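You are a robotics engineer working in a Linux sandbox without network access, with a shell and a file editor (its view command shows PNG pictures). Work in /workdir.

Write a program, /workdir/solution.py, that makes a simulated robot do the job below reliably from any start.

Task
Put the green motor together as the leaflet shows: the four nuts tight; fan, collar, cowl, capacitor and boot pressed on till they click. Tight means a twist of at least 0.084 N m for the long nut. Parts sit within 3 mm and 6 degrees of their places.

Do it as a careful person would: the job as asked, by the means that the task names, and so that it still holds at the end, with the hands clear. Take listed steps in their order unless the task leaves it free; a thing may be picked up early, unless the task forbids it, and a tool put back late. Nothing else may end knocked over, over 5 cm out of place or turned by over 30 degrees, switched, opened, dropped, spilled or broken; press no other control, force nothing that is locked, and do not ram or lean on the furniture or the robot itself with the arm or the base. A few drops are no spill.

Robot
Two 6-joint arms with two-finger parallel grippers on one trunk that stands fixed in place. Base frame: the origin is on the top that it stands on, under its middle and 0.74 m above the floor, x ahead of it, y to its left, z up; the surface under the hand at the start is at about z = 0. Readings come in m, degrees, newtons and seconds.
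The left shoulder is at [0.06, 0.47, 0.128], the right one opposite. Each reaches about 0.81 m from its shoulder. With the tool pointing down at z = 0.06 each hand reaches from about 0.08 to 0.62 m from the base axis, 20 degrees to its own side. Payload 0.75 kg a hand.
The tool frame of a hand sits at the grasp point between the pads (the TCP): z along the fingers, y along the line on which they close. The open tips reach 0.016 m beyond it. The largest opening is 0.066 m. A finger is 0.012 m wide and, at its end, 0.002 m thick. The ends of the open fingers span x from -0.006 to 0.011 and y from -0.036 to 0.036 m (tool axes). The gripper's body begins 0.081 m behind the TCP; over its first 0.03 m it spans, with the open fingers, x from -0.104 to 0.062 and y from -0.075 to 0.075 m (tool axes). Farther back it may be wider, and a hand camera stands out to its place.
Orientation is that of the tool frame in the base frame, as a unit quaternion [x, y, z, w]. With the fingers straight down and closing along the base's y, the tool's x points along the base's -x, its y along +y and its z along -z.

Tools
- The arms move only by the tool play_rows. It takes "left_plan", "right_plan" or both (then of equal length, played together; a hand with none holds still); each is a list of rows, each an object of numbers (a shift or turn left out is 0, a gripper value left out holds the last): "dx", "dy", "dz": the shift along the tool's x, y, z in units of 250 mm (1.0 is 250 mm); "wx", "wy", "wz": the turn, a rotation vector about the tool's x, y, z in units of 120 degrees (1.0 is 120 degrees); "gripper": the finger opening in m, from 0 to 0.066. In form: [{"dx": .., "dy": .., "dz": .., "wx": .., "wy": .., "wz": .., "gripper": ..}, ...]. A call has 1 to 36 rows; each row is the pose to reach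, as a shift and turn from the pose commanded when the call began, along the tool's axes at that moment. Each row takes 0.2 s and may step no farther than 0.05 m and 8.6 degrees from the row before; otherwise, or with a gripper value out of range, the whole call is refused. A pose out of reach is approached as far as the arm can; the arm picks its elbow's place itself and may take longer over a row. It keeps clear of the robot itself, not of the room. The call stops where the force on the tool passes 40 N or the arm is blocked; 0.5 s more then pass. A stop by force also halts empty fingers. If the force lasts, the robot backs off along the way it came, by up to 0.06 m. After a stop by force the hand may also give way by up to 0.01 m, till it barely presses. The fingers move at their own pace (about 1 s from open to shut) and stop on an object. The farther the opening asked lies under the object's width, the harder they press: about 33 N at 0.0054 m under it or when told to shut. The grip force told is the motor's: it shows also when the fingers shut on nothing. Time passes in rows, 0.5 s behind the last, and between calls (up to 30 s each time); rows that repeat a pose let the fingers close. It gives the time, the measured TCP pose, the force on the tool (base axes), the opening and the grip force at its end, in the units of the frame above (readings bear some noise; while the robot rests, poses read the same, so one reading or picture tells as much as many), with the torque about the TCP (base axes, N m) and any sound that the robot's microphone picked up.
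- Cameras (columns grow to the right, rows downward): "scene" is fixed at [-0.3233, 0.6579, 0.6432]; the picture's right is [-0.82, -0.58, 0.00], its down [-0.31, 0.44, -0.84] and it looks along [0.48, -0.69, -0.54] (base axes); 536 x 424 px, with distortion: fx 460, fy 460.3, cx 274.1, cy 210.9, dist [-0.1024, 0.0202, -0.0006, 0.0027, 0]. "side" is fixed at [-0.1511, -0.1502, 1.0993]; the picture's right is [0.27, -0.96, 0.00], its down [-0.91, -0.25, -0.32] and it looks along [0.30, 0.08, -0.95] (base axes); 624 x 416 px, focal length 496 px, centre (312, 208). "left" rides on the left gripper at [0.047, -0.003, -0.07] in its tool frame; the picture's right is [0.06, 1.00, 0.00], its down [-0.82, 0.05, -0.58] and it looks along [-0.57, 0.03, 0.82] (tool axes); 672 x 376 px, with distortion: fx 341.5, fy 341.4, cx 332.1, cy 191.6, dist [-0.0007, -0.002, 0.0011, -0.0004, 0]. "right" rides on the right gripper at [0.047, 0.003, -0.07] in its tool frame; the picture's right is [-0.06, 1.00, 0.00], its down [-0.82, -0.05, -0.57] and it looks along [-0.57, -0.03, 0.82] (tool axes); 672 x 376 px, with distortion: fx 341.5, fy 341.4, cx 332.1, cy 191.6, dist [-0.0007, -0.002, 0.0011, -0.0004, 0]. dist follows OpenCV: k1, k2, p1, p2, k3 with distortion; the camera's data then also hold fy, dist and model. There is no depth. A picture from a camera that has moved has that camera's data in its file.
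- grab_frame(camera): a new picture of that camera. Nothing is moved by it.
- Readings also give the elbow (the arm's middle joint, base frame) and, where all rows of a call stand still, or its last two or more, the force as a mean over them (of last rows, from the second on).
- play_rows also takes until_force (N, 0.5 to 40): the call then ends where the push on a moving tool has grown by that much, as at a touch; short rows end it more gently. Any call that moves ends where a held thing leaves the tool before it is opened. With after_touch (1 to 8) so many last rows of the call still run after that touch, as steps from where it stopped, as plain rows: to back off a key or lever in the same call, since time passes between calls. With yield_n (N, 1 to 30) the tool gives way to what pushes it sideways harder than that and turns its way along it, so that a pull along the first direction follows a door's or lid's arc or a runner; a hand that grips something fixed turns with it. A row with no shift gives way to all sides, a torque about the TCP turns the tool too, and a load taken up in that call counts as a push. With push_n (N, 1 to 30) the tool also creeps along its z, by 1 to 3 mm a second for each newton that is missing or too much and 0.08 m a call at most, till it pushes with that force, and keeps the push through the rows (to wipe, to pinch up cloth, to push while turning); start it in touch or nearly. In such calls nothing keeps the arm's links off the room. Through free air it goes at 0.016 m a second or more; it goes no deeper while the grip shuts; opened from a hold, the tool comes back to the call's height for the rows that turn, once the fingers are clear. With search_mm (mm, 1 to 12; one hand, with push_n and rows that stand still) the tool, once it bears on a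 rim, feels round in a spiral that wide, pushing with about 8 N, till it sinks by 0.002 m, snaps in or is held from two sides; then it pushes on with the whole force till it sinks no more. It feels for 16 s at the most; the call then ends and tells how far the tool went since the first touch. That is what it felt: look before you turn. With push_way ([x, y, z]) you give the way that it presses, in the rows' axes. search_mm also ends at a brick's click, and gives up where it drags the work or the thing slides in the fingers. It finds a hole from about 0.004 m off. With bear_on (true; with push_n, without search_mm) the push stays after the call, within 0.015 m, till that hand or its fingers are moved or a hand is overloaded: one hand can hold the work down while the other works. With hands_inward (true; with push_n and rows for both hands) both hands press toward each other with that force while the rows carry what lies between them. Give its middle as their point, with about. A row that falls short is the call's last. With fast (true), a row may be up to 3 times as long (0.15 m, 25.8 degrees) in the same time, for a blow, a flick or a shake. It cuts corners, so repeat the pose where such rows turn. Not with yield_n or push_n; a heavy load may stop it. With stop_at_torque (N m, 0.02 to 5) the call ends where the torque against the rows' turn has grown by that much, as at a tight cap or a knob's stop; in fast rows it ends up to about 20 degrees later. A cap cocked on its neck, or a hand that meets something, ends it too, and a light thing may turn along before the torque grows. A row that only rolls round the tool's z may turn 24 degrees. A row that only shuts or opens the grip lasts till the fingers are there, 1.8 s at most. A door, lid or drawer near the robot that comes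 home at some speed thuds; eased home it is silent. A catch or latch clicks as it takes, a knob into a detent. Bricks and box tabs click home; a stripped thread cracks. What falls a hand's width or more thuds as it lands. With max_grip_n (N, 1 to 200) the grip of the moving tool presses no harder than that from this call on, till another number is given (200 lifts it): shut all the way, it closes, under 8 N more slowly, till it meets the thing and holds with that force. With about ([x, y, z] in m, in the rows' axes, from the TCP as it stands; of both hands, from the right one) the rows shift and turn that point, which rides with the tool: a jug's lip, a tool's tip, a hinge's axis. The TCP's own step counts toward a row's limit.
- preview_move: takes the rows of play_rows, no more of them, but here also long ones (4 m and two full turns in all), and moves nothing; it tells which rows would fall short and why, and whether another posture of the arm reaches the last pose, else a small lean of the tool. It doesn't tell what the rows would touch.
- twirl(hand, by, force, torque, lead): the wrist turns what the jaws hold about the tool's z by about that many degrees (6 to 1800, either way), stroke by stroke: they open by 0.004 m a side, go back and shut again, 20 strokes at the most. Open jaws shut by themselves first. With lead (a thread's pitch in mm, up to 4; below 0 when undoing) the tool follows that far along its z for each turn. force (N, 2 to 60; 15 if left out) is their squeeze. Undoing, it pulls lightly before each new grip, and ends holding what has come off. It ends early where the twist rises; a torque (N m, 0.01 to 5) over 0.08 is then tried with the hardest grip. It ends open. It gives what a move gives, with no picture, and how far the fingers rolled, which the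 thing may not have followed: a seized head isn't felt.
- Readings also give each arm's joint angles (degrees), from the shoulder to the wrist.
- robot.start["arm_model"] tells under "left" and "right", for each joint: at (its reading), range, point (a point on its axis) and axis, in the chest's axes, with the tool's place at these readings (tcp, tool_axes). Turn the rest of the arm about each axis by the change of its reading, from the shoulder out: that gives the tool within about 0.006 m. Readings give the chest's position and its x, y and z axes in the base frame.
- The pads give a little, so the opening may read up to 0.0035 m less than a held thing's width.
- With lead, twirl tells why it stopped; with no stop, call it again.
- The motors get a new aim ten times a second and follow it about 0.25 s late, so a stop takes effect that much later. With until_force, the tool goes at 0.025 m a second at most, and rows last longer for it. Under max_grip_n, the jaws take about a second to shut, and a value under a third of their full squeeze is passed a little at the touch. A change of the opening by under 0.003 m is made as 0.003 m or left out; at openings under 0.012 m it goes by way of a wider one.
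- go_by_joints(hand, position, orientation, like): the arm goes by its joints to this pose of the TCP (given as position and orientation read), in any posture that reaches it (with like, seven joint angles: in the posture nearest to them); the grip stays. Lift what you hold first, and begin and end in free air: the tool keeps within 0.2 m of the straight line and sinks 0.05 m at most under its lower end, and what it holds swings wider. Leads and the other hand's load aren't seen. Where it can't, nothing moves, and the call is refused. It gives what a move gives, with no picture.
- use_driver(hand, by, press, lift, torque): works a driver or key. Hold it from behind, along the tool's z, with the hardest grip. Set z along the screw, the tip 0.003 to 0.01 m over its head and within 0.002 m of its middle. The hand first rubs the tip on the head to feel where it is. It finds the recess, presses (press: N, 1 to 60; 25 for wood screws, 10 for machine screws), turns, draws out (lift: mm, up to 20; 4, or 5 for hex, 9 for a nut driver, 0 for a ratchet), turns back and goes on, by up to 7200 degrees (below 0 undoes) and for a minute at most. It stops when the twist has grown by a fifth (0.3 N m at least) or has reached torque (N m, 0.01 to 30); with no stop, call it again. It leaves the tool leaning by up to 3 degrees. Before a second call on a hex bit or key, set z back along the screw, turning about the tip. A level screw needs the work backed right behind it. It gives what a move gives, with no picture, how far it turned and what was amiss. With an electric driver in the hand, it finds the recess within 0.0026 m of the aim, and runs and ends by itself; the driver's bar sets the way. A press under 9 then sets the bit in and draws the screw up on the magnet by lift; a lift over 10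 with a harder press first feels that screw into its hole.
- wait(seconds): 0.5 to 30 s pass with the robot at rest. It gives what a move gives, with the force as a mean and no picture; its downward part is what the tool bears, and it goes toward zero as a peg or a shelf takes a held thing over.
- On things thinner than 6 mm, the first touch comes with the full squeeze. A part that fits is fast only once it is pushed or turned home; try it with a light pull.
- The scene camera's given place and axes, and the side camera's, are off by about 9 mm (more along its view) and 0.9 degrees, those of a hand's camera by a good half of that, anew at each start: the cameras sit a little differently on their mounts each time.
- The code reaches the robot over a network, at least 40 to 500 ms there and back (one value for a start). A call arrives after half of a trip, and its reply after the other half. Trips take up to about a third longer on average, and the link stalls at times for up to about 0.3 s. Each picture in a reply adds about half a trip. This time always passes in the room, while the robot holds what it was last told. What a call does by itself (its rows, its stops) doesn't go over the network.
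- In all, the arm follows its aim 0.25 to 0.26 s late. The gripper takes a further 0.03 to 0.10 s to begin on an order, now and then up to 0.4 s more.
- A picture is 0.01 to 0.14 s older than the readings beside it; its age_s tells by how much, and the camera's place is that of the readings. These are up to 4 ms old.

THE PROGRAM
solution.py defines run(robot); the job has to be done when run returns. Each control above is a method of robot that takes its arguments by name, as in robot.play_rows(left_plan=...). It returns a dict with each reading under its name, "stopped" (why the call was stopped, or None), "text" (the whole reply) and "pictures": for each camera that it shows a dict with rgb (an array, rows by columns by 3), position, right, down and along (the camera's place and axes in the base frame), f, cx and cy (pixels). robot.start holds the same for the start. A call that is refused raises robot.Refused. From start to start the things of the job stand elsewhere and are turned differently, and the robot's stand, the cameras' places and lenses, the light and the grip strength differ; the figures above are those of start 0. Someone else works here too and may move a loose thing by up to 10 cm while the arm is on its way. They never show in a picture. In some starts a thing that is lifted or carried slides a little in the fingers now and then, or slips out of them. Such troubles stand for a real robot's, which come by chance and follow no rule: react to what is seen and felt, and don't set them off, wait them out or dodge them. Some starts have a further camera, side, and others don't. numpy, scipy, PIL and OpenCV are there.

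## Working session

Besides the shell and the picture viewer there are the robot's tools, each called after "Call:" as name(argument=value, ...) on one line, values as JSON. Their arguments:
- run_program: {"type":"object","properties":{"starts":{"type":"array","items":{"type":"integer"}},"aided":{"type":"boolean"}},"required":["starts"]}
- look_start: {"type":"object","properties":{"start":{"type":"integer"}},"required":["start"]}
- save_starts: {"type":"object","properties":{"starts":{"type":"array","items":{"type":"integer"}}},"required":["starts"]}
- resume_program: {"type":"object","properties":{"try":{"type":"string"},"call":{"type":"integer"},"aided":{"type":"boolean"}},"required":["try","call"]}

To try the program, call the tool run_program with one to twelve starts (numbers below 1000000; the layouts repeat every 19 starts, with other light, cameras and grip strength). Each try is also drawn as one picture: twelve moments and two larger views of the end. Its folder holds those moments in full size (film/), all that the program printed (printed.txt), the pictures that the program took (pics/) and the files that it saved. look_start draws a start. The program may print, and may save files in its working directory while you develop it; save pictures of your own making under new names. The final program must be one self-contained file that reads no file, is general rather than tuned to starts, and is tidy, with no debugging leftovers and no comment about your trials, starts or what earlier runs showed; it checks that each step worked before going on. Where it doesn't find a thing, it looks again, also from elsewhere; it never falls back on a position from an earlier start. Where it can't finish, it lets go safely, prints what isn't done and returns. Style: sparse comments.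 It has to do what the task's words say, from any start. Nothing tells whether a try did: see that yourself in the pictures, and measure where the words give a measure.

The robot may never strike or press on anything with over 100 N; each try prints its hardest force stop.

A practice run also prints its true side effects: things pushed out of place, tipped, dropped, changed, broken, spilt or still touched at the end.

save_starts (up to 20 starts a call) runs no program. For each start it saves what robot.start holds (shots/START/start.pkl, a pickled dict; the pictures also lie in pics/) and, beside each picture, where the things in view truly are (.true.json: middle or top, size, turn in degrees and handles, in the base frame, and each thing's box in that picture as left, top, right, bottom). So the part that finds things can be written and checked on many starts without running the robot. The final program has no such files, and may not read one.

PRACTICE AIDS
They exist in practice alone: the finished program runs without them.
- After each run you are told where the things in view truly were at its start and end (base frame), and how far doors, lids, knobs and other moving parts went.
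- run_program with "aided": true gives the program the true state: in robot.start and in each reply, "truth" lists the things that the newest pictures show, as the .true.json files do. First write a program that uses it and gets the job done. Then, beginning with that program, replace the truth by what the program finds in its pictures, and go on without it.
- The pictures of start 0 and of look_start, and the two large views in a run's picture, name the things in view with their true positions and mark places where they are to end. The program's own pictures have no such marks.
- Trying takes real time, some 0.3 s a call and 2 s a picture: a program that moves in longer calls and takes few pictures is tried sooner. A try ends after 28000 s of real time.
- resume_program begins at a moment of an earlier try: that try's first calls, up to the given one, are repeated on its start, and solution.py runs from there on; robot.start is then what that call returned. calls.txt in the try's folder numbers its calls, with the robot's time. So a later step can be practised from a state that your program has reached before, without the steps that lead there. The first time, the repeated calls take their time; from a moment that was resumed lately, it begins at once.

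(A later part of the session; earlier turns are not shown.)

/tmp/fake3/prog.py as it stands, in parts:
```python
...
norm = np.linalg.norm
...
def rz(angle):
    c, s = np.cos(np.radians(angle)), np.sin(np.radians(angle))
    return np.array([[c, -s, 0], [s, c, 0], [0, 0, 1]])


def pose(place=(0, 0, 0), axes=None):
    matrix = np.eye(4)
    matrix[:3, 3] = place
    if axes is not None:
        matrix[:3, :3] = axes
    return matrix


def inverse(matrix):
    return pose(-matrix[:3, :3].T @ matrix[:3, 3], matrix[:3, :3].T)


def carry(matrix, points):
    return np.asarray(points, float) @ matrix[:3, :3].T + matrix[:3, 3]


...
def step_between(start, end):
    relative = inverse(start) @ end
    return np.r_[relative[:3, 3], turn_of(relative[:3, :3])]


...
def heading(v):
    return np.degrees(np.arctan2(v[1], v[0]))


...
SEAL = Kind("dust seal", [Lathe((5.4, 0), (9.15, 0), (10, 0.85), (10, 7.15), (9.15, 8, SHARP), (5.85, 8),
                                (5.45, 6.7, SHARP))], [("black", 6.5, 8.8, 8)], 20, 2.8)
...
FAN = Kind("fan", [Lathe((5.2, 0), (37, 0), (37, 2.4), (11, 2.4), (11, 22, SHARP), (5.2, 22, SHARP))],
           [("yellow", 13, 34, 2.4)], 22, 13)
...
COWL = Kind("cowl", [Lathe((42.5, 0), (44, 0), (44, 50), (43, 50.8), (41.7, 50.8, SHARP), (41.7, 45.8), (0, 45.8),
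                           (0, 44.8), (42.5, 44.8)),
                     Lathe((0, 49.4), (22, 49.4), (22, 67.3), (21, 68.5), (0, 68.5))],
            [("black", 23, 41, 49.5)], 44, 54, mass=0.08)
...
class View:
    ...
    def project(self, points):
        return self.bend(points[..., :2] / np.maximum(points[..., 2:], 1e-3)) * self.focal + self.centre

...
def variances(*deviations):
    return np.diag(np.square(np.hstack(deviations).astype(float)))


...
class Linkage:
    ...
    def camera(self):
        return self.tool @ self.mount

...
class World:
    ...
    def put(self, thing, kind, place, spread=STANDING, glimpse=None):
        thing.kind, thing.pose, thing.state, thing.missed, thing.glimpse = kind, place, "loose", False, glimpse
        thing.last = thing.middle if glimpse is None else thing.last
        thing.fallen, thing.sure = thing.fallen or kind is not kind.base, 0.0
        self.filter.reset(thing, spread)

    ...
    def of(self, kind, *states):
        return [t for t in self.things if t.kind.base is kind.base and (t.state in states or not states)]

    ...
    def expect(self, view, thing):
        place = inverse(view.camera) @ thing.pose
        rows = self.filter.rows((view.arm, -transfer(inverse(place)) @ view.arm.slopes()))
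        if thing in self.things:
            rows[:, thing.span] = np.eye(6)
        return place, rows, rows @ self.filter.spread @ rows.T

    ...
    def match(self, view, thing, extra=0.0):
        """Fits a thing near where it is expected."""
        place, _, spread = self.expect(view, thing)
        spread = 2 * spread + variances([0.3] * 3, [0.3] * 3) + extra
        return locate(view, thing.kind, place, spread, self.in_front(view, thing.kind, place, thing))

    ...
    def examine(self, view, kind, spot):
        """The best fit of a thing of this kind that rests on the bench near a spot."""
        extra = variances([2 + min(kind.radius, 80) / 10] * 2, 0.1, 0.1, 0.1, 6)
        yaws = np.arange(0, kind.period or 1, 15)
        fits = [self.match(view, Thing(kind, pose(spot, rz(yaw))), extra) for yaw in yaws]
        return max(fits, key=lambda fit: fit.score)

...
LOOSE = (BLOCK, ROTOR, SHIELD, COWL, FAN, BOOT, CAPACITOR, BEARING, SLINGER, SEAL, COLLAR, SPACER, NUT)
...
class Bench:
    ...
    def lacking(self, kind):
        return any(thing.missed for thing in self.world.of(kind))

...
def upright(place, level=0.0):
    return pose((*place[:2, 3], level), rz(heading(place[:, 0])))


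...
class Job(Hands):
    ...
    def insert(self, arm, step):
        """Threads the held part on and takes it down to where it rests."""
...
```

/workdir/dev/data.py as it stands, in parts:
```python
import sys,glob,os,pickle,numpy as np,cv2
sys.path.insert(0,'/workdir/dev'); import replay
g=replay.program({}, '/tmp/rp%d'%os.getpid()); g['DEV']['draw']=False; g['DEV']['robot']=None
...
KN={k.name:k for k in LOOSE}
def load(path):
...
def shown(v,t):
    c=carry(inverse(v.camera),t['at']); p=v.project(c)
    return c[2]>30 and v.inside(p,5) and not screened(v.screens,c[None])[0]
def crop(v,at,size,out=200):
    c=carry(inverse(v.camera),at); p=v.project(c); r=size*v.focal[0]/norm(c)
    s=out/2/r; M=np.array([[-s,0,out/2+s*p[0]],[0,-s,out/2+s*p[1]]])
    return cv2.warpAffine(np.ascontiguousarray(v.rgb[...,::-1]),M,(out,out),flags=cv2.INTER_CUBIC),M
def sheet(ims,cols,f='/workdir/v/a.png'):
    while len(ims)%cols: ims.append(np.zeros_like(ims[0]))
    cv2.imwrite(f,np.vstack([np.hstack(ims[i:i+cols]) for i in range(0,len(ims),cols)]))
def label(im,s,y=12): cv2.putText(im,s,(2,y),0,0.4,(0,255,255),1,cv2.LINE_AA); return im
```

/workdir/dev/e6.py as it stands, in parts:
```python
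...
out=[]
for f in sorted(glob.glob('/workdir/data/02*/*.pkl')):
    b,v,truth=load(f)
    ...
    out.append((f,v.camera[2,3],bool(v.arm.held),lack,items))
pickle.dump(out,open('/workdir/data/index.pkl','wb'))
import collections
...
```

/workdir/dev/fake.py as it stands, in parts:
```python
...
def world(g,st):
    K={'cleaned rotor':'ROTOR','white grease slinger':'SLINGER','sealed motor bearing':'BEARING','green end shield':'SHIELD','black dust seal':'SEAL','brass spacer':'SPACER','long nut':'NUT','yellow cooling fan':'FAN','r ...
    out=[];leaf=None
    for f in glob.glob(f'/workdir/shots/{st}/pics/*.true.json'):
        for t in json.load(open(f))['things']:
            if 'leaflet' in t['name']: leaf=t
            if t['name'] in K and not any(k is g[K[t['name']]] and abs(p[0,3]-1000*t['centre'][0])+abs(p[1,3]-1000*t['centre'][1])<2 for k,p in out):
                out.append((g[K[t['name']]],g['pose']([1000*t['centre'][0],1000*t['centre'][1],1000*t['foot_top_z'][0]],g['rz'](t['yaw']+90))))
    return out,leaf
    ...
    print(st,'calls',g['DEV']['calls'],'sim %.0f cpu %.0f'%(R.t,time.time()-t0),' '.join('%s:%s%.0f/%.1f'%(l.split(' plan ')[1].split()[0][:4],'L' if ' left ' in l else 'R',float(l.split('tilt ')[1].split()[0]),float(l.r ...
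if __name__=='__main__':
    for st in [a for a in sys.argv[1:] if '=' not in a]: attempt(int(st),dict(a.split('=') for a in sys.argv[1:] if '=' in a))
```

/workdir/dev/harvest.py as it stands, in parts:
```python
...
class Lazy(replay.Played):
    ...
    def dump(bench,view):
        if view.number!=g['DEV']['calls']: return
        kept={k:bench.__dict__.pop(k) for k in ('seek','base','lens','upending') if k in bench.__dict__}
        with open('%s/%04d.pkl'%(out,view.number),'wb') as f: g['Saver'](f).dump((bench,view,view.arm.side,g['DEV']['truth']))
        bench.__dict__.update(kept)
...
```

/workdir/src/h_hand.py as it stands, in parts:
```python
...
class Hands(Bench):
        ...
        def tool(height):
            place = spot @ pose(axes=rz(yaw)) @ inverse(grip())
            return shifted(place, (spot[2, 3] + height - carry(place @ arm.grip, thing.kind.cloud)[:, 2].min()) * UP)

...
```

```bash
cd /workdir; export OMP_NUM_THREADS=1 OPENBLAS_NUM_THREADS=1; cat > dev/lines.py <<'E'
"""lines.py NAME STANCE [n]: hit rates per model line and scores per run, at true places"""
import sys; sys.path.insert(0,'/workdir/dev')
from data import *
import collections
def index():
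    p='/workdir/data/index.pkl'; idx=pickle.load(open(p,'rb')); have={r[0] for r in idx}; new=0
    for f in sorted(glob.glob('/workdir/data/02*/*.pkl')):
        if f in have: continue
        try: b,v,truth=load(f)
        except Exception as e: continue
        items=[]
        for t in truth:
            held=v.arm.held and v.arm.held.kind.name==t['name'] and norm(t['at']-v.arm.tool[:3,3])<100
            if t['at'][2]>0 and shown(v,t) and not held: items.append((t['name'],t['at'],t['tilt'],t['foot_top_z'][0],norm(t['at']-v.camera[:3,3])))
        idx.append((f,v.camera[2,3],bool(v.arm.held),[k.name for k in LOOSE if b.lacking(k)],items)); new+=1
    if new: pickle.dump(idx,open(p,'wb'))
    return idx
def cases(name,want,n=80,least=13,zmax=50):
    L=[(f,at,dist) for f,z,held,lack,parts in index() for nm,at,tilt,foot,dist in parts if nm==name and abs(tilt-want)<5 and at[2]<zmax and KN[name].size*341/dist>least]
    for f,at,dist in L[::max(1,len(L)//n)]:
        b,v,tr=load(f); w=b.world; K=KN[name]; K={0:K,90:K.lying,180:K.inverted}[want]
        t=min(w.of(K),key=lambda t:norm(t.middle-at)); t.state='loose'
        if t.kind is not K or norm(t.middle-at)>6 or t.missed:
            if want==90:
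                best=max((w.examine(v,K,np.r_[(at-rz(y)@K.middle)[:2],0]) for y in (0,120,240)),key=lambda f:f.score) ; place=upright(v.camera@best.place)
            else: place=pose((*at[:2],0))
            w.put(t,K,place,variances(2,2,.1,.1,.1,4))
        yield f,b,v,t,dist
if __name__=='__main__':
    name,want=sys.argv[1],int(sys.argv[2]); H=collections.defaultdict(list); S=collections.defaultdict(list)
    for f,b,v,t,dist in cases(name,want,int(sys.argv[3]) if len(sys.argv)>3 else 80):
        fit=b.world.match(v,t)
        if fit.count<20 or fit.share<0.5: continue
        S[f.split('/')[-2][-11:]].append('%s:%.2f/%.1f'%(f[-7:-4],fit.score,fit.paint))
        P=carry(inverse(t.kind.turned),fit.points); key=[(round(r,1),round(z,1)) for r,z in zip(norm(P[:,:2],axis=1),P[:,2])]
        c=collections.Counter(key)
        for k,h in zip(key,fit.hits): H[k if c[k]>4 else (round(k[0]),'side')].append(h)
    for k in sorted(H,key=str):
        if len(H[k])>20: print(k,len(H[k]),round(np.mean(H[k]),2))
    for r in S: print(r,' '.join(S[r]))
E
timeout 500 python dev/lines.py cowl 0 120
```

```text
(22, 'side') 1025 0.57
(42, 'side') 28 0.82
(43, 'side') 40 0.88
(44, 'side') 2051 0.89
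(np.float64(21.0), np.float64(68.5)) 915 0.87
(np.float64(22.0), np.float64(49.4)) 1644 0.56
(np.float64(22.0), np.float64(67.3)) 1002 0.69
(np.float64(41.7), np.float64(50.8)) 5073 0.84
(np.float64(43.0), np.float64(50.8)) 589 0.88
(np.float64(44.0), np.float64(0.0)) 2207 0.96
(np.float64(44.0), np.float64(50.0)) 2280 0.78
020_start13 025:0.86/1.0
020_start17 019:0.85/1.0 021:0.90/1.0 023:0.81/1.0 025:0.86/1.0 034:0.87/1.0 046:0.76/1.0
020_start24 019:0.72/1.0 025:0.69/1.0
020_start25 025:0.86/1.0
021_start13 025:0.87/1.0 043:0.84/1.0 045:0.84/1.0 051:0.85/1.0 127:0.80/0.5 137:0.81/0.6 281:0.22/1.0 488:0.78/1.0 490:0.80/1.0 492:0.76/1.0
021_start15 019:0.84/1.0 021:0.80/1.0 025:0.82/1.0 302:0.75/1.0 305:0.78/1.0 310:0.78/1.0 320:0.77/1.0 775:0.78/1.0
021_start16 019:0.81/1.0 025:0.79/1.0 051:0.79/1.0
021_start17 019:0.85/1.0 021:0.88/1.0 025:0.86/1.0 028:0.81/1.0 116:0.68/1.0 139:0.77/0.9 172:0.87/1.0
021_start18 019:0.82/1.0 021:0.78/1.0 025:0.84/1.0 032:0.79/1.0
021_start19 019:0.82/1.0 025:0.86/1.0 053:0.81/1.0 484:0.77/1.0 140:0.77/1.0
021_start20 019:0.77/1.0 025:0.79/1.0 054:0.70/1.0 060:0.80/1.0 112:0.81/1.0 304:0.79/1.0 330:0.69/1.0 554:0.67/0.9 556:0.64/0.9 558:0.55/0.9 569:0.64/1.0 571:0.64/0.9 573:0.66/0.9 575:0.62/1.0 586:0.63/0.9
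021_start21 019:0.78/1.0 021:0.85/1.0 025:0.83/1.0 190:0.81/1.0 297:0.80/1.0
021_start22 019:0.82/1.0 025:0.83/1.0 056:0.76/1.0 103:0.79/1.0
021_start23 019:0.83/1.0 021:0.88/1.0 025:0.89/1.0 030:0.84/1.0 032:0.84/1.0 114:0.65/0.8
023_start38 019:0.81/1.0 021:0.85/1.0 025:0.82/1.0 034:0.77/1.0 045:0.61/0.9 047:0.65/0.9 049:0.65/0.9
023_start39 019:0.80/1.0 025:0.84/1.0 028:0.73/1.0 035:0.81/0.3 037:0.86/0.0 039:0.87/0.0 042:0.70/0.5 240:0.81/0.6 242:0.77/0.6 244:0.94/0.0 554:0.79/0.3
023_start40 019:0.77/1.0 021:0.80/1.0 025:0.82/1.0 038:0.74/1.0 040:0.82/0.9 042:0.83/0.9 044:0.82/0.9
023_start41 019:0.80/1.0 025:0.81/1.0 069:0.62/1.0 071:0.60/1.0 073:0.60/0.8 076:0.60/1.0 078:0.57/1.0 080:0.55/1.0 082:0.58/1.0 084:0.57/1.0
```

```bash
cd /workdir; export OMP_NUM_THREADS=1 OPENBLAS_NUM_THREADS=1; pgrep -af harvest; cat /tmp/h1.txt; cat > /tmp/t5.py <<'E'
import sys; sys.path.insert(0,'/workdir/dev')
from lines import *
name,want=sys.argv[1],int(sys.argv[2]); ims=[]
for f,b,v,t,dist in cases(name,want,int(sys.argv[3]),least=float(sys.argv[4]) if len(sys.argv)>4 else 13):
    fit=b.world.match(v,t); im,M=crop(v,t.middle,t.kind.size*1.3,200); raw=im.copy()
    if fit.count>=10:
        for p,h in zip(v.project(carry(fit.place,fit.points)),fit.hits): cv2.circle(im,tuple(int(x) for x in (M@np.r_[p,1])*16),12,(0,255,0) if h else (0,0,255),-1,cv2.LINE_AA,4)
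    ims+=[label(raw,f[-14:-4]),label(im,'%.2f/%.1f/%.1f'%(fit.score,fit.share,fit.paint))]
sheet(ims[:80],10); print(len(ims)//2)
E
timeout 500 python /tmp/t5.py cowl 90 40
```

```text
8
```

View /workdir/v/a.png

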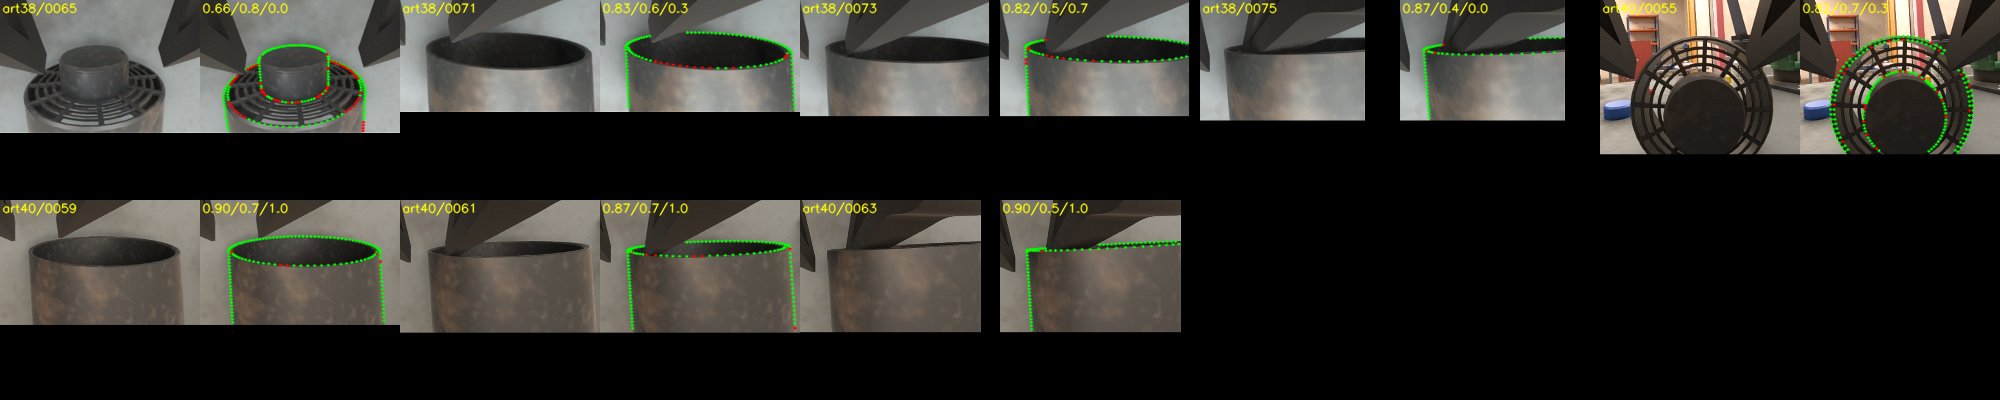

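```bash
cd /workdir; ls -la --time-style=full-iso data/023_start38 | tail -4; tail -3 data/023_start38/log.txt | cut -c1-200; top -b -n1 | head -12; ls -la --time-style=full-iso data/023_start38 | sort -k7 | tail -3
```

```text
-rw-r--r--  1 agent agent 981036 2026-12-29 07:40:58.955148951 +0000 0108.pkl
-rw-r--r--  1 agent agent 981036 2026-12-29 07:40:59.599148922 +0000 0110.pkl
-rw-r--r--  1 agent agent 980889 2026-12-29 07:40:59.827148912 +0000 0113.pkl
-rw-r--r--  1 agent agent   8511 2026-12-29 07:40:59.775148915 +0000 log.txt
[110 252s] settle 0 [ 0.46 -1.02  0.19 -0.37  0.01  0.01]
[111 254s] closed cowl 2.5 33.2 [-33.29 -43.66  60.81]
[113 256s] feel cowl 0.5 0.84 1.0 [-0.59 -0.87 -1.69 -1.95 -0.02  0.72]
top - 07:41:00 up  5:17,  0 users,  load average: 1.26, 1.53, 1.28
Tasks: 83 total, 2 running, 81 sleep, 0 d-sleep, 0 stopped, 0 zombie
%Cpu(s): 52.4 us,  2.4 sy,  0.0 ni, 42.9 id,  0.0 wa,  0.0 hi,  0.0 si,  2.4 st 
MiB Mem :   3984.7 total,   2793.3 free,    537.7 used,    913.7 buff/cache     
MiB Swap:      0.0 total,      0.0 free,      0.0 used.   3447.0 avail Mem 

  PID USER      PR  NI    VIRT    RES    SHR S  %CPU  %MEM     TIME+ COMMAND
 5954 agent     20   0  515640 217876  53472 R 100.0   5.3   1:25.85 python3.13
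 1290 root      20   0   20508  14968   5548 S   4.9   0.4   4:30.80 python3.13
    1 root      10 -10   66412  13800  10036 S   0.0   0.3   2:03.79 process_a+
    2 root      20   0       0      0      0 S   0.0   0.0   0:00.00 kthreadd
    3 root      20   0       0      0      0 S   0.0   0.0   0:00.00 pool_work+
drwxr-xr-x  2 agent agent   4096 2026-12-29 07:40:59.823148912 +0000 .
-rw-r--r--  1 agent agent 980889 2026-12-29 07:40:59.827148912 +0000 0113.pkl
-rw-r--r--  1 agent agent   8682 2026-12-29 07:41:00.395148887 +0000 log.txt
```

```bash
cd /workdir; export OMP_NUM_THREADS=1 OPENBLAS_NUM_THREADS=1; timeout 570 python dev/harvest.py 023_start42 023_start43 > /tmp/h2.txt 2>&1; cat /tmp/h1.txt /tmp/h2.txt; pgrep -af harvest
```

```text
diverged preview_move play_rows
023_start38 70 276
diverged preview_move play_rows
023_start42 93 351
023_start43 65 214
```

```bash
cd /workdir; export OMP_NUM_THREADS=1 OPENBLAS_NUM_THREADS=1; sleep 45; pgrep -af harvest; timeout 500 python /tmp/t5.py cowl 90 60 8
```

```text
38
```

View /workdir/v/a.png

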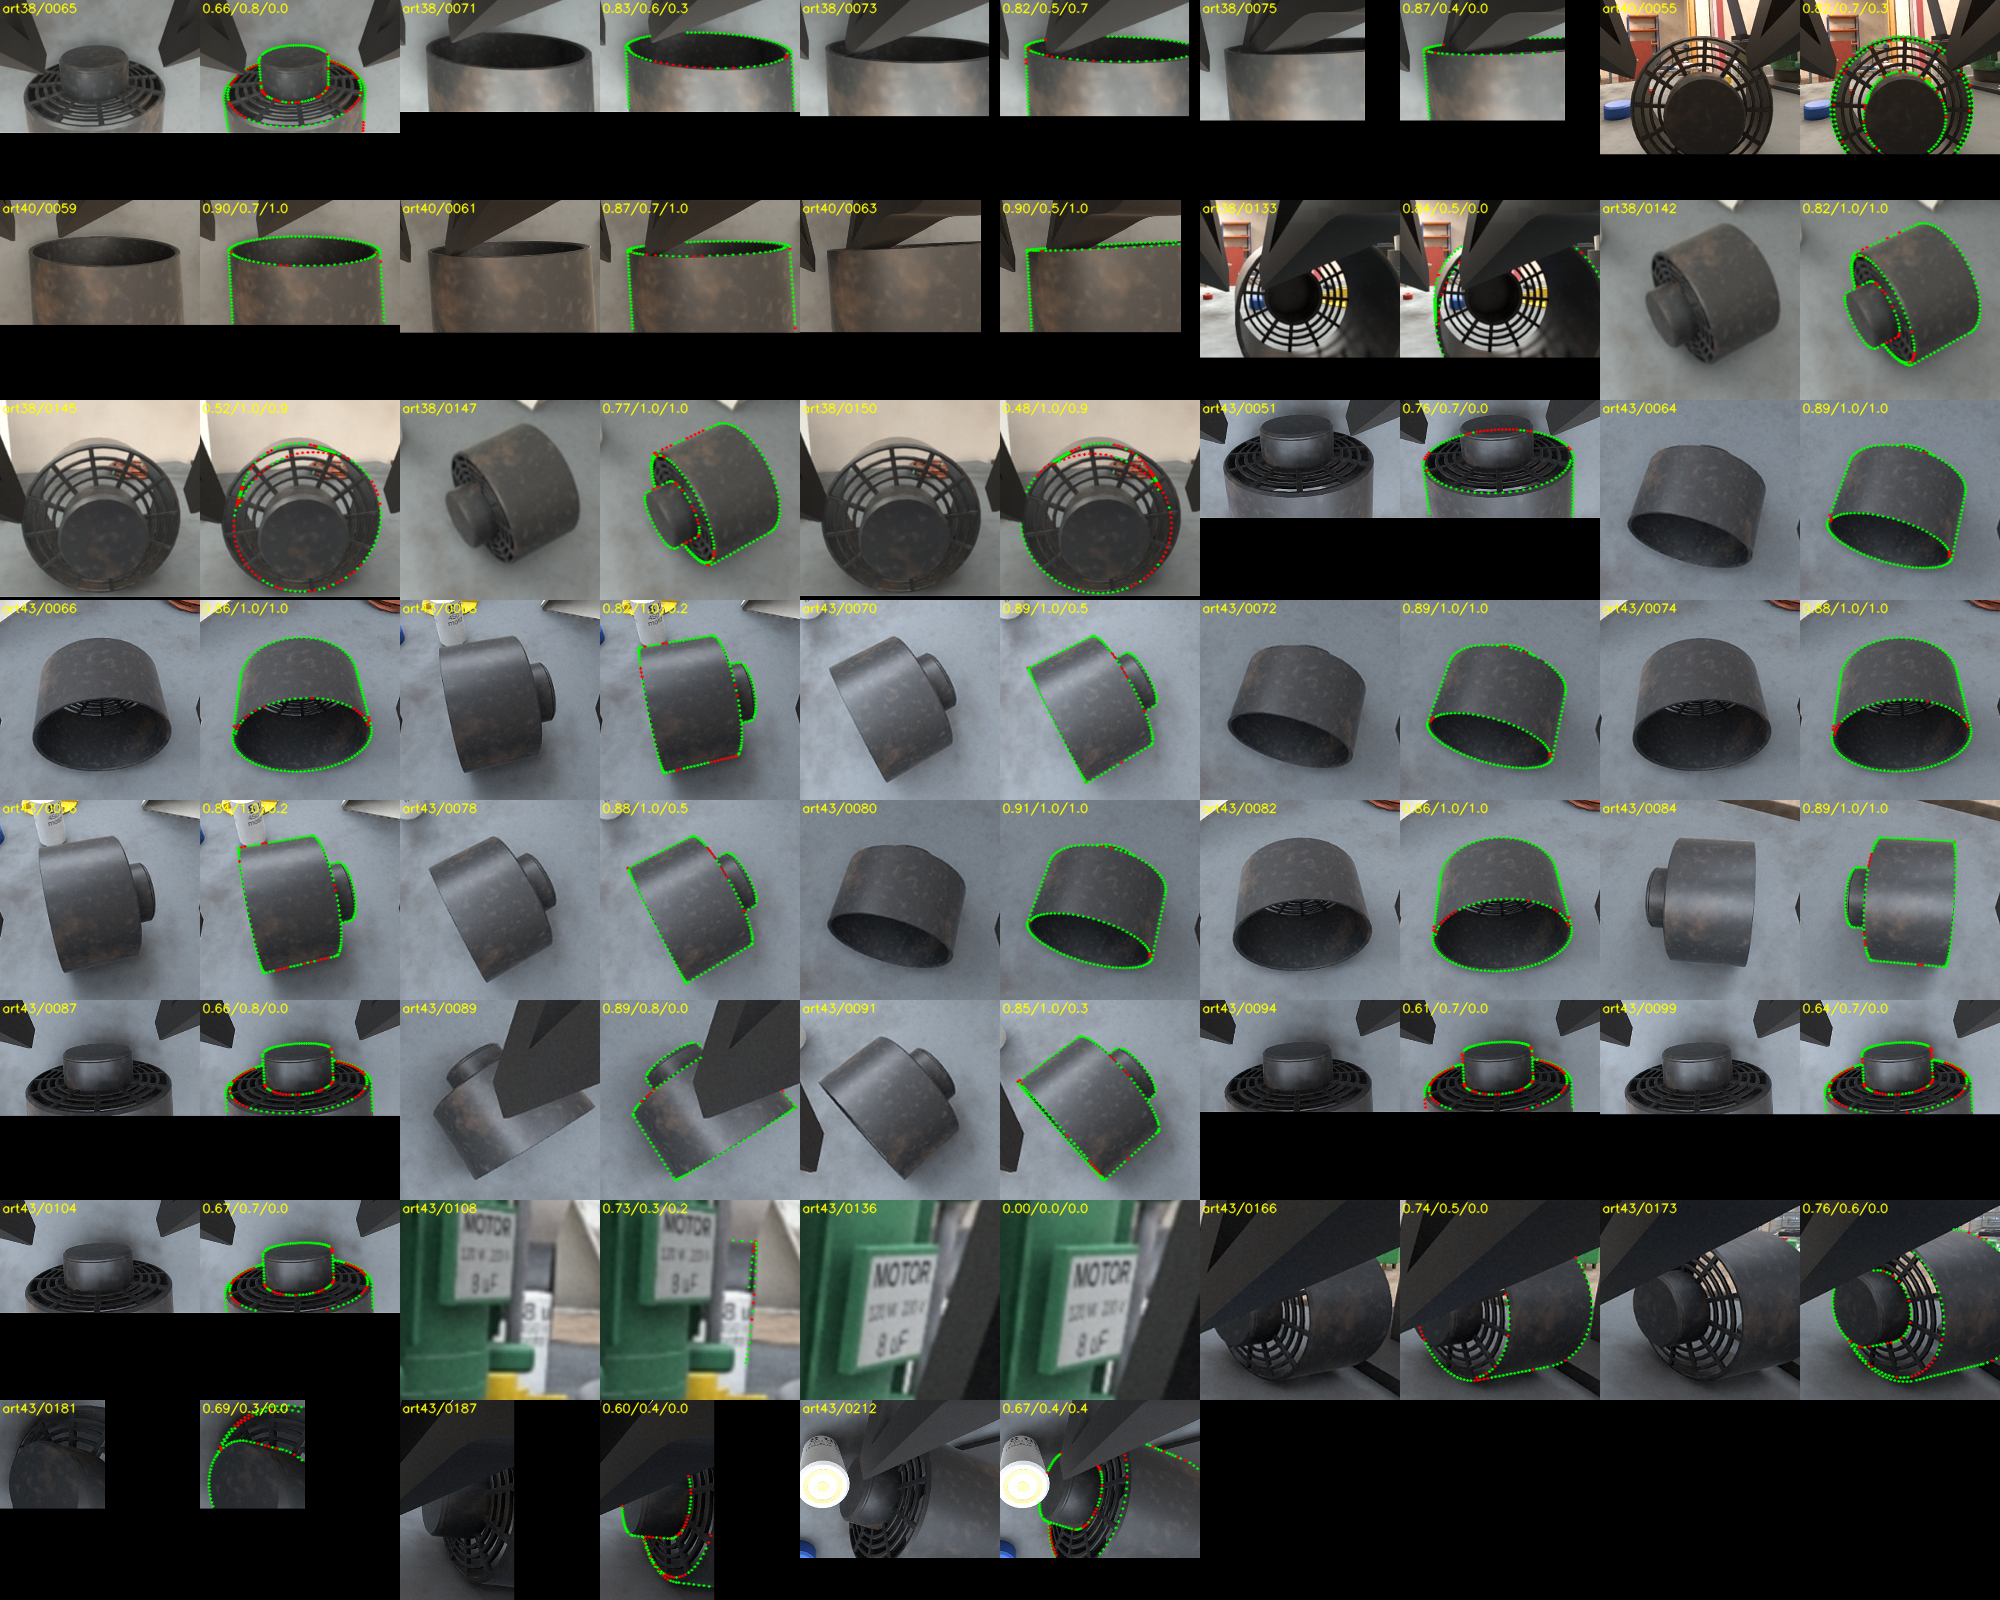

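```bash
cd /workdir; export OMP_NUM_THREADS=1 OPENBLAS_NUM_THREADS=1; cp -r src /tmp/src_before_c11; cat dev/ed.py; cat > /tmp/t6.py <<'E'
import sys; sys.path.insert(0,'/workdir/dev')
from lines import *
for f in ('023_start38/0145','023_start38/0150','023_start40/0055'):
    b,v,tr=load(f); w=b.world; t=w.of(COWL)[0]; print(f,t.pose[:3,3],heading(t.pose[:,0]),t.middle,[ (x['at'],x['yaw'],x['tilt']) for x in tr if x['name']=='cowl'],v.arm.q,v.arm.errors[:12])
    place,_,sp=w.expect(v,t); print(np.sqrt(np.diag(sp)))
    for e in (0,2,4,8):
        fit=w.match(v,t,variances([e]*3,[e]*3)); print(e,round(fit.score,2),step_between(place,fit.place))
E
python /tmp/t6.py; grep -n "view" runs/023_start40/log.txt | sed -n '18,50p' | cut -c1-200
```

```text
def sub(f,a,b,n=1):
    f='/workdir/src/'+f.replace('.py','')+'.py' if '/' not in f else f
    s=open(f).read(); assert a in s,(f,a); assert n==0 or s.count(a)==1,('many',f,a); open(f,'w').write(s.replace(a,b))
def between(f,a,b,new):
    f='/workdir/src/'+f.replace('.py','')+'.py' if '/' not in f else f
    s=open(f).read(); i=s.index(a); j=len(s) if b is None else s.index(b,i+1); open(f,'w').write(s[:i]+new+s[j:])
023_start38/0145 [ 239.95 -289.45   -0.09] 171.87245310944195 [ 230.85 -288.16   43.88] [(array([ 228., -286.,   44.]), 82.0, 90)] [ 96.6  -12.4  145.85 -42.83  69.57 131.8 ] [ 0.8  -0.07 -0.05 -2.77 -0.84 -0.16  0.   -0.    0.03  0.23 -0.02  0.  ]
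[0.65 1.02 0.6  0.19 0.16 0.24]
0 0.24 [-1.34  1.71 -3.84  0.48 -0.29  0.39]
2 0.33 [-3.89  1.52 -4.26 -0.27 -0.33  1.02]
4 0.34 [-3.94  1.23 -4.24 -0.66 -0.31  1.08]
8 0.3 [-5.42  1.57 -4.29 -1.03 -1.05  5.63]
023_start38/0150 [ 239.95 -289.45   -0.1 ] 171.81578493885866 [ 230.86 -288.15   43.87] [(array([ 228., -286.,   44.]), 82.0, 90)] [ 96.66 -12.34 145.66 -42.75  70.04 131.9 ] [ 0.8  -0.03 -0.05 -2.77 -0.81 -0.17  0.   -0.    0.02  0.23 -0.01  0.  ]
[0.63 1.01 0.6  0.19 0.16 0.22]
0 0.29 [ 2.6   0.98 -3.14  0.18 -0.35 -0.11]
2 0.32 [-4.58  1.39 -3.95 -0.18 -0.35 -1.06]
4 0.3 [-4.52  1.13 -3.59 -0.61  0.37  1.73]
8 0.37 [-6.82 -1.22 -5.08  1.   -3.68 -3.99]
023_start40/0055 [ 331.27 -280.57    0.01] -20.359568303972836 [ 339.94 -283.78   43.97] [(array([ 340., -286.,   44.]), 69.0, 90)] [  12.51   37.07   79.58   27.01  112.5  -151.8 ] [-0.17 -0.89  0.79  1.7  -1.09  2.49  0.    0.04 -0.09  0.46  0.11 -0.  ]
[0.61 0.21 0.18 0.12 0.12 0.24]
0 0.82 [ 0.13  0.03  0.04 -0.01 -0.03 -0.01]
2 0.82 [ 0.16  0.03  0.03 -0.02 -0.06 -0.01]
4 0.81 [ 0.16  0.03  0.03 -0.02 -0.06 -0.02]
8 0.82 [ 0.16  0.02  0.03 -0.03 -0.06 -0.01]
52:[30 88s] view 30 left rotor 0.65/0.5/1.0 | ousing 0.73/0.3/0.0 s12 | shield 0.80/0.6/1.0 s12 | block 0.91/0.6/1.0 s11 | linger 0.77/0.9/1.0 s22 | earing 0.84/1.0/1.0 s11 | nut 0.78/1.0/1.0 | nut 0.
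55:[32 95s] view 32 left linger 0.83/0.9/1.0 | earing 0.85/1.0/1.0 | nut 0.77/1.0/1.0 | nut 0.69/1.0/1.0
61:[34 99s] view 34 right ousing 0.87/0.4/0.0 s9 | fan 0.92/1.0/1.0 s47 | acitor 0.92/1.0/1.0 s41 | boot 0.95/1.0/1.0 s15 | cup 0.83/0.6/0.0 s23 | collar 0.72/1.0/0.9 s10 | t seal 0.83/1.0/1.0
65:[36 106s] view 36 right ousing 0.81/0.2/0.0 | fan 0.86/0.8/1.0 | acitor 0.96/0.9/1.0 | linger 0.78/1.0/1.0 s11 | t seal 0.76/0.8/1.0 | earing 0.88/1.0/1.0
89:[38 112s] view 38 right cowl 0.74/1.0/1.0
91:[40 117s] view 40 right cowl 0.81/0.9/0.9 s8
92:[42 119s] view 42 right cowl 0.82/0.8/0.9
94:[44 121s] view 44 right cowl 0.83/0.9/0.9
98:[47 125s] view 47 right 
103:[50 135s] view 50 right ousing 0.92/0.3/0.0 | rotor 0.70/0.3/0.9 s14 | block 0.97/0.3/0.5 | boot 0.94/0.6/0.5
105:[55 142s] view 55 right cowl 0.83/0.7/0.4 s9 | ousing 0.85/0.3/0.0 | boot 0.93/0.8/0.7
109:[59 149s] view 59 right cowl 0.90/0.7/1.0
110:[61 151s] view 61 right cowl 0.86/0.7/1.0
112:[63 153s] view 63 right cowl 0.90/0.5/1.0
116:[66 156s] view 66 right 
121:[68 162s] view 68 right boot 0.92/0.5/0.8
123:[73 168s] view 73 right cowl 0.87/0.7/1.0 | acitor 0.86/0.5/1.0 | boot 0.92/0.6/0.2 | cup 0.69/0.5/0.0
131:[76 176s] view 76 right ousing 0.82/0.3/0.0 | cowl 0.84/1.0/1.0 | acitor 0.93/1.0/1.0 s62 | boot 0.93/1.0/1.0 s44 | cup 0.88/0.8/0.0 X91 | collar 0.49/1.0/0.8 X0
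136:[78 197s] view 78 right cowl 0.06/0.7/0.3 X0 | acitor 0.54/0.8/1.0 X0 | fan 0.20/0.8/0.1 X0
143:[80 214s] view 80 right ousing 0.79/0.3/0.0 | cowl 0.05/1.0/0.4 | boot 0.92/1.0/1.0 | cup 0.86/0.8/0.0 X95 | collar 0.47/1.0/0.8 X0
146:[82 237s] view 82 right cowl 0.89/1.0/1.0 s10 | acitor 0.95/0.6/1.0
152:[84 242s] view 84 right ousing 0.88/0.4/0.0 | cowl 0.89/1.0/1.0 s31 | acitor 0.94/1.0/1.0 X48 | fan 0.50/1.0/0.4 X0 | t seal 0.83/1.0/0.8
157:[86 262s] view 86 right ousing 0.83/0.3/0.0 | boot 0.92/1.0/1.0 | cup 0.87/0.8/0.0 X100 | collar 0.45/1.0/0.7 X0
163:[88 281s] view 88 right fan 0.86/0.4/0.5 s10 | boot 0.97/1.0/1.0 s49 | t seal 0.88/0.8/0.9 | collar 0.75/0.8/0.8
168:[90 304s] view 90 right acitor 0.14/1.0/0.8 X0 | cup 0.81/0.5/0.0 | boot 0.90/1.0/1.0 | t seal 0.82/1.0/0.9
171:[92 328s] view 92 right fan 0.95/0.7/0.7 | t seal 0.86/1.0/1.0 | linger 0.75/0.9/1.0 | collar 0.78/1.0/0.9 | earing 0.85/0.5/1.0
174:[94 351s] view 94 left ousing 0.86/0.3/0.9 | earing 0.68/0.9/0.7 | nut 0.66/1.0/1.0 s10 | nut 0.81/1.0/1.0 | nut 0.73/1.0/1.0
184:[98 379s] view 98 left ousing 0.79/0.7/0.8 | rotor 0.75/0.9/1.0 s19 | block 0.95/0.9/1.0 s13 | fan 0.78/0.8/0.9 s18 | linger 0.88/1.0/1.0 | earing 0.87/1.0/1.0 s9 | nut 0.81/0.8/1.0 | nut 0.69/1.0
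189:[135 418s] view 135 left ousing 0.50/0.2/0.0 X0 | linger 0.91/0.8/1.0 | earing 0.61/0.3/0.6
191:[137 424s] view 137 left linger 0.96/0.6/1.0
194:[144 437s] view 144 left linger 0.98/1.0/1.0 | earing 0.85/1.0/1.0
198:[150 456s] view 150 left ousing 0.85/0.2/0.0 | fan 0.69/0.5/0.9 | linger 0.93/1.0/1.0 | spacer 0.77/1.0/0.9
200:[152 467s] view 152 left ousing 0.84/0.2/0.0 | fan 0.71/0.4/0.9 | linger 0.94/1.0/1.0 | spacer 0.72/1.0/0.9
```

```bash
cd /workdir; sed -n '1,88p' runs/023_start40/log.txt | grep -v "route\|found\|thing" | cut -c1-250; cat > /tmp/t7.py <<'E'
import sys; sys.path.insert(0,'/workdir/dev')
from lines import *
for f in sorted(glob.glob('data/%s/*.pkl'%sys.argv[1]))[:int(sys.argv[2])]:
    b,v,tr=load(f); w=b.world; out=[]
    for x in tr:
        T=[t for t in w.of(KN[x['name']]) if t.state=='loose' and not t.missed]
        if T and shown(v,x):
            t=min(T,key=lambda t:norm(t.middle-x['at'])); d=(t.middle-x['at'])[:2]
            if norm(d)<15: out.append('%s %.1f,%.1f'%(x['name'][-4:],*d))
    print(f[-8:-4],v.arm.side[0],b.housing.pose[:2,3],round(heading(b.housing.pose[:,0]),1),'|',' '.join(out))
E
python /tmp/t7.py 023_start40 30
```

```text
[6 9s] first look right 1 0.83
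[8 13s] view 8 right ousing 0.79/1.0/0.8
[10 16s] view 10 right ousing 0.83/0.8/0.8
[12 21s] view 12 right ousing 0.79/0.8/0.9
[14 24s] view 14 right ousing 0.80/0.9/0.7
[17 30s] first look left 1 0.79
[19 34s] view 19 left ousing 0.77/1.0/0.8
[21 37s] view 21 left ousing 0.75/0.8/0.9
[23 41s] view 23 left ousing 0.83/0.8/0.8
[25 44s] view 25 left ousing 0.81/0.9/0.7
[26 48s] cup [-174.59 -170.22 -152.02  105.46]
[26 48s] leaflet 312.0 47.0 5.0 104.2
[26 48s] view 8 right cup 0.84/1.0/0.0
[26 48s] view 10 right rotor 0.68/0.5/0.9 | block 0.94/0.6/1.0 | shield 0.78/0.4/1.0 | earing 0.69/0.3/1.0
[26 48s] view 12 right shield 0.91/0.2/0.0 | block 0.90/0.6/1.0 | cup 0.78/0.8/0.0 | earing 0.83/0.5/1.0 | nut 0.80/1.0/0.9
[26 48s] view 14 right rotor 0.78/0.9/1.0 | shield 0.80/0.6/1.0 | block 0.84/0.4/0.8 | cup 0.84/0.9/0.0 | linger 0.76/1.0/1.0 | earing 0.85/1.0/0.9
[26 48s] view 19 left cup 0.62/0.4/0.0 | linger 0.88/1.0/1.0
[26 48s] view 21 left block 0.92/0.3/0.9 | cowl 0.83/0.6/1.0 | acitor 0.85/0.4/1.0 | cup 0.80/0.6/0.0 | t seal 0.78/1.0/1.0
[26 48s] view 23 left fan 0.67/0.4/0.6 | acitor 0.93/0.6/1.0 | cup 0.79/0.5/0.0 | linger 0.81/1.0/1.0 | boot 0.96/1.0/1.0
[26 48s] view 25 left cowl 0.83/1.0/1.0 | fan 0.79/0.5/1.0 | acitor 0.83/0.5/1.0 | boot 0.96/1.0/1.0
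[26 48s] seek ['collar', 'spacer', 'nut'] right [  35.69 -332.03  215.  ] 313.86
[28 81s] view 28 right ousing 0.84/0.2/0.0 | fan 0.86/0.7/1.0 s16 | boot 0.95/1.0/1.0
[28 81s] seek ['spacer', 'nut'] left [ 72.2  330.63 215.  ] 297.12
[30 88s] view 30 left rotor 0.65/0.5/1.0 | ousing 0.73/0.3/0.0 s12 | shield 0.80/0.6/1.0 s12 | block 0.91/0.6/1.0 s11 | linger 0.77/0.9/1.0 s22 | earing 0.84/1.0/1.0 s11 | nut 0.78/1.0/1.0 | nut 0.78/1.0/1.0
[30 88s] seek ['spacer'] left [ 13.11 204.2  215.  ] 200.2
[32 95s] view 32 left linger 0.83/0.9/1.0 | earing 0.85/1.0/1.0 | nut 0.77/1.0/1.0 | nut 0.69/1.0/1.0
[32 95s] seek ['spacer'] right [ 107.88 -338.34  215.  ] 184.24
[34 99s] dismissed capacitor [ 225.64 -169.56   28.  ]
[34 99s] view 34 right ousing 0.87/0.4/0.0 s9 | fan 0.92/1.0/1.0 s47 | acitor 0.92/1.0/1.0 s41 | boot 0.95/1.0/1.0 s15 | cup 0.83/0.6/0.0 s23 | collar 0.72/1.0/0.9 s10 | t seal 0.83/1.0/1.0
[34 99s] seek ['spacer'] right [  13.11 -204.    215.  ] 115.66
[36 106s] view 36 right ousing 0.81/0.2/0.0 | fan 0.86/0.8/1.0 | acitor 0.96/0.9/1.0 | linger 0.78/1.0/1.0 s11 | t seal 0.76/0.8/1.0 | earing 0.88/1.0/1.0
[36 106s]   arm left [-0.17 -0.03 -0.15 -0.17  1.24  1.94  0.    0.    0.01  0.27 -0.23 -0.  ] [ 52.85  -2.25 -75.27] [-0.02 -0.16  0.12 -0.1  -0.13 -0.05] [-0.17 -0.14  0.14  0.05  0.11  0.  ]
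[36 106s]   arm right [-0.11 -0.91  0.3   1.9  -1.01  2.58  0.    0.03  0.02  0.09  0.08  0.  ] [ 50.75   2.75 -70.03] [ 0.19  0.16 -0.13 -0.11  0.01 -0.06] [ 0.18  0.1  -0.01  0.1   0.11  0.2 ]
[36 106s] ===== cowl cpu 53 real 320
0008 r [183.8  -15.28] -0.3 | 
0010 r [182.94 -12.4 ] 0.4 | 
0012 r [184.79 -15.  ] 0.5 | 
0014 r [183.19 -16.72] 0.5 | 
0019 l [182.77 -17.52] 0.5 | 
0021 l [183.41 -16.84] 0.5 | 
0023 l [185.42 -17.8 ] 0.2 | 
0025 l [184.63 -17.19] 0.3 | 
0028 r [185.97 -18.28] 0.4 | fan -2.9,0.8 llar -1.0,0.7 boot -1.4,-0.0
0030 l [185.57 -19.58] 0.4 | otor -3.0,3.5 nger -3.6,2.2 ring -4.0,2.1 nut -3.8,2.4 nut -4.8,2.8 nut -4.6,3.0 nut -5.2,3.4
0032 l [185.82 -19.94] 0.4 | nger -3.3,1.8 ring -3.7,1.7 nut -3.4,2.2 nut -4.6,2.5
0034 r [186.63 -19.38] 0.3 | seal -1.8,0.8 fan -3.5,0.5 llar -1.3,0.9 itor -3.3,0.8 boot -1.8,0.2
0036 r [187.28 -18.89] 0.3 | nger -2.7,2.7 ring -3.1,2.5 seal -1.3,1.2 acer -1.7,1.7 nut -2.8,2.9 fan -2.5,0.8 itor -2.6,1.0
0038 r [187.44 -18.92] 0.3 | cowl -0.9,2.2
0040 r [187.92 -18.49] 0.4 | cowl -0.2,2.9
0042 r [187.98 -18.45] 0.4 | cowl -0.1,2.9
0044 r [188.02 -18.42] 0.4 | cowl -0.1,3.0
0047 r [188.02 -18.42] 0.4 | 
0050 r [188.57 -18.08] 0.4 | otor -1.8,4.7 nger -1.6,3.1 ring -2.1,2.9 nut -1.9,3.1 nut -3.2,3.2 nut -2.9,3.6 boot 0.4,1.2
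0055 r [188.66 -18.3 ] 0.4 | otor -1.7,4.4 nger -1.5,2.9 ring -2.0,2.6 seal 0.2,1.7 acer -0.3,1.9 nut -1.8,2.9 nut -3.2,2.9 nut -2.8,3.4 fan -1.1,1.2 llar 0.7,1.7 cowl -0.1,2.2 itor -1.2,1.6 boot 0.4,1.0
0059 r [188.75 -18.19] 0.4 | cowl 0.3,2.2
0061 r [188.76 -18.19] 0.4 | cowl 0.3,2.2
0063 r [188.8  -18.13] 0.4 | cowl 0.4,2.2
0066 r [188.8  -18.13] 0.4 | 
0068 r [188.82 -18.04] 0.4 | boot 0.7,1.2
0073 r [188.83 -18.02] 0.4 | seal 0.5,1.9 acer -0.1,2.2 fan -0.9,1.6 llar 0.9,1.9 itor -0.6,2.1 boot 0.7,1.1
0076 r [188.83 -18.1 ] 0.4 | llar 0.9,1.8 cowl 1.0,5.5 itor -1.6,6.9 boot 0.4,4.1
0078 r [188.83 -18.1 ] 0.4 | seal 0.5,1.9 acer -0.1,2.1 fan -0.9,1.5 llar 0.9,1.8 boot 0.4,4.1
0080 r [188.82 -18.19] 0.4 | llar 0.9,1.7 cowl 0.3,6.1 itor -1.6,6.7 boot 0.3,4.0
0082 r [188.73 -18.3 ] 0.4 | cowl 0.3,5.2 itor -1.7,6.1
```

```bash
cd /workdir; export OMP_NUM_THREADS=1 OPENBLAS_NUM_THREADS=1; cat > /tmp/t8.py <<'E'
"""camera pose from true places of the things, against the estimate"""
import sys; sys.path.insert(0,'/workdir/dev')
from lines import *
for f in sorted(glob.glob('data/%s/*.pkl'%sys.argv[1])):
    b,v,tr=load(f); w=b.world
    if not int(sys.argv[2])<=v.number<=int(sys.argv[3]): continue
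    out=[]
    for t in [b.housing,b.cup]+w.of(FAN)+w.of(SEAL):
        if t is None or t.state not in('fixed','loose'): continue
        fit=w.match(v,t,variances([3]*3,[1]*3))
        if fit.score>0.65 and fit.count>30: out.append('%s %s'%(t.kind.name[:4],(v.camera@fit.place-t.pose)[:3,3].round(1)))
    print(f[-8:-4],v.arm.side[0],v.arm.q.round(0),v.arm.errors[12:],' '.join(out))
E
python /tmp/t8.py 023_start40 28 100
```

```text
0028 r [100. -34. 124.  -2. 102.  -2.] [ 0.    0.01 -0.01  0.05  0.02  0.02] hous [-0.   0.2 -0.6] fan [ 1.6  3.2 -4.1]
0030 l [ 85. -35. 124.   0. 100.  -2.] [-0.04  0.02 -0.    0.07  0.14  0.1 ] hous [0.8 5.1 2.5]
0032 l [106. -13. 108.  -8.  90. -56.] [ 0.03 -0.01 -0.05  0.07 -0.06 -0.04] hous [ 0.5  2.9 -0.3]
0034 r [ 71. -34. 124.  -2. 101.  -2.] [ 0.04  0.04  0.08 -0.09  0.13 -0.2 ] hous [ 1.8  3.5 -3. ] cup [-0.9 -0.2  0.7] fan [ 0.6  2.7 -3.2] dust [-0.9 -1.3  2.5]
0036 r [100.  -9. 104.  -2.  97.  -2.] [ 0.03 -0.05 -0.08  0.05 -0.07 -0.04] hous [-0.8 -0.3  1.7] fan [ 1.2  0.7 -2.1] dust [-1.3  0.   2. ]
0038 r [ 47.  -8. 120.  -7.  69.  67.] [-0.01  0.04  0.07  0.01  0.07  0.01] 
0040 r [ 26.  29.  80.   7. 106.  12.] [-0.03  0.09  0.1  -0.11  0.02  0.01] 
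0042 r [ 27.  28.  86.   7. 101.  12.] [-0.01  0.11  0.11 -0.1  -0.01  0.02] 
0044 r [27. 27. 90.  8. 97. 12.] [-0.01  0.12  0.11 -0.09 -0.02  0.02] 
0047 r [ 27.  24.  88.   8. 102.  12.] [-0.01  0.1   0.1  -0.08 -0.01  0.01] 
0050 r [  14.   34.   85.   27.  110. -152.] [-0.04  0.03  0.04 -0.1  -0.01  0.05] hous [1.9 0.2 0.2]
0055 r [  13.   37.   80.   27.  113. -152.] [-0.03  0.05  0.07 -0.13  0.03  0.06] hous [ 1.1 -0.2  0.2]
0059 r [ 65. -13. 139. -44.  59. -73.] [ 0.03 -0.02 -0.05 -0.03 -0.05 -0.02] 
0061 r [ 61.  -9. 141. -47.  54. -71.] [ 0.03 -0.02 -0.05 -0.03 -0.06 -0.02] 
0063 r [ 58.  -6. 142. -50.  50. -69.] [ 0.04 -0.01 -0.06 -0.05 -0.05 -0.02] 
0066 r [ 58. -11. 139. -46.  55. -78.] [ 0.03 -0.   -0.04 -0.03 -0.04 -0.02] 
0068 r [  19.   25.   94.   13.  111. -164.] [-0.02 -0.02 -0.01 -0.12  0.01  0.01] 
0073 r [  19.   28.   89.   13.  113. -166.] [-0.01  0.05  0.06 -0.08  0.04  0.06] cup [-1.   0.4  0.2]
0076 r [ 31. -12. 107. -10.  93. -56.] [ 0.02 -0.04 -0.03  0.03 -0.   -0.02] hous [0.3 2.8 2.9] cup [0.  2.1 4. ]
0078 r [  22.   28.   85.    7.  111. -171.] [ 0. -0. -0.  0. -0. -0.] 
0080 r [ 31. -13. 107. -10.  93. -56.] [ 0.02 -0.01 -0.02  0.07 -0.   -0.01] hous [0.2 2.8 2.9] cup [-0.6  2.8  3.1]
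0082 r [ 33.  -7. 118.   1.  66. -30.] [ 0.08  0.07  0.    0.2  -0.    0.03] 
0084 r [  27.   12.   95.    3.   77. -117.] [ 0.02  0.09  0.05 -0.1  -0.03 -0.04] hous [ 0.8 -0.6  0.8] dust [ 1.1 -0.5  1. ]
0086 r [ 31. -13. 107. -10.  93. -57.] [ 0.02 -0.01 -0.02  0.01 -0.03 -0.02] hous [0.2 2.7 2.8] cup [-0.2  2.3  3.6]
0088 r [ 40. -21. 115.  -2.  98.  -3.] [ 0.02  0.1   0.13 -0.18  0.03 -0.05] fan [-0.2  1.5 -1.9] dust [ 0.2 -1.1  2.6]
0090 r [ 49. -13. 107.   7.  93.  52.] [-0.02  0.03  0.1  -0.09  0.1   0.01] hous [ 1.1 -0.3  0.9] cup [ 0.8  0.6 -1.5] dust [ 0.7 -0.4  9.1]
0092 r [ 78. -25. 118. -10.  95. -55.] [ 0.03 -0.03  0.   -0.07 -0.01 -0.1 ] hous [ 1.6  1.9 -1.8] fan [ 0.   2.  -3.2] dust [-0.2 -1.3  5.4]
0094 l [ 91. -13. 107.  -8.  91. -56.] [ 0.07  0.01  0.    0.01 -0.06 -0.13] hous [-0.1  0.8  0.6]
0098 l [85.  2. 91.  0. 96. -2.] [ 0.01 -0.02  0.06  0.05  0.02  0.  ] hous [-1.9  1.3  0.5] fan [ 0.2 -3.5 -3.3]
```

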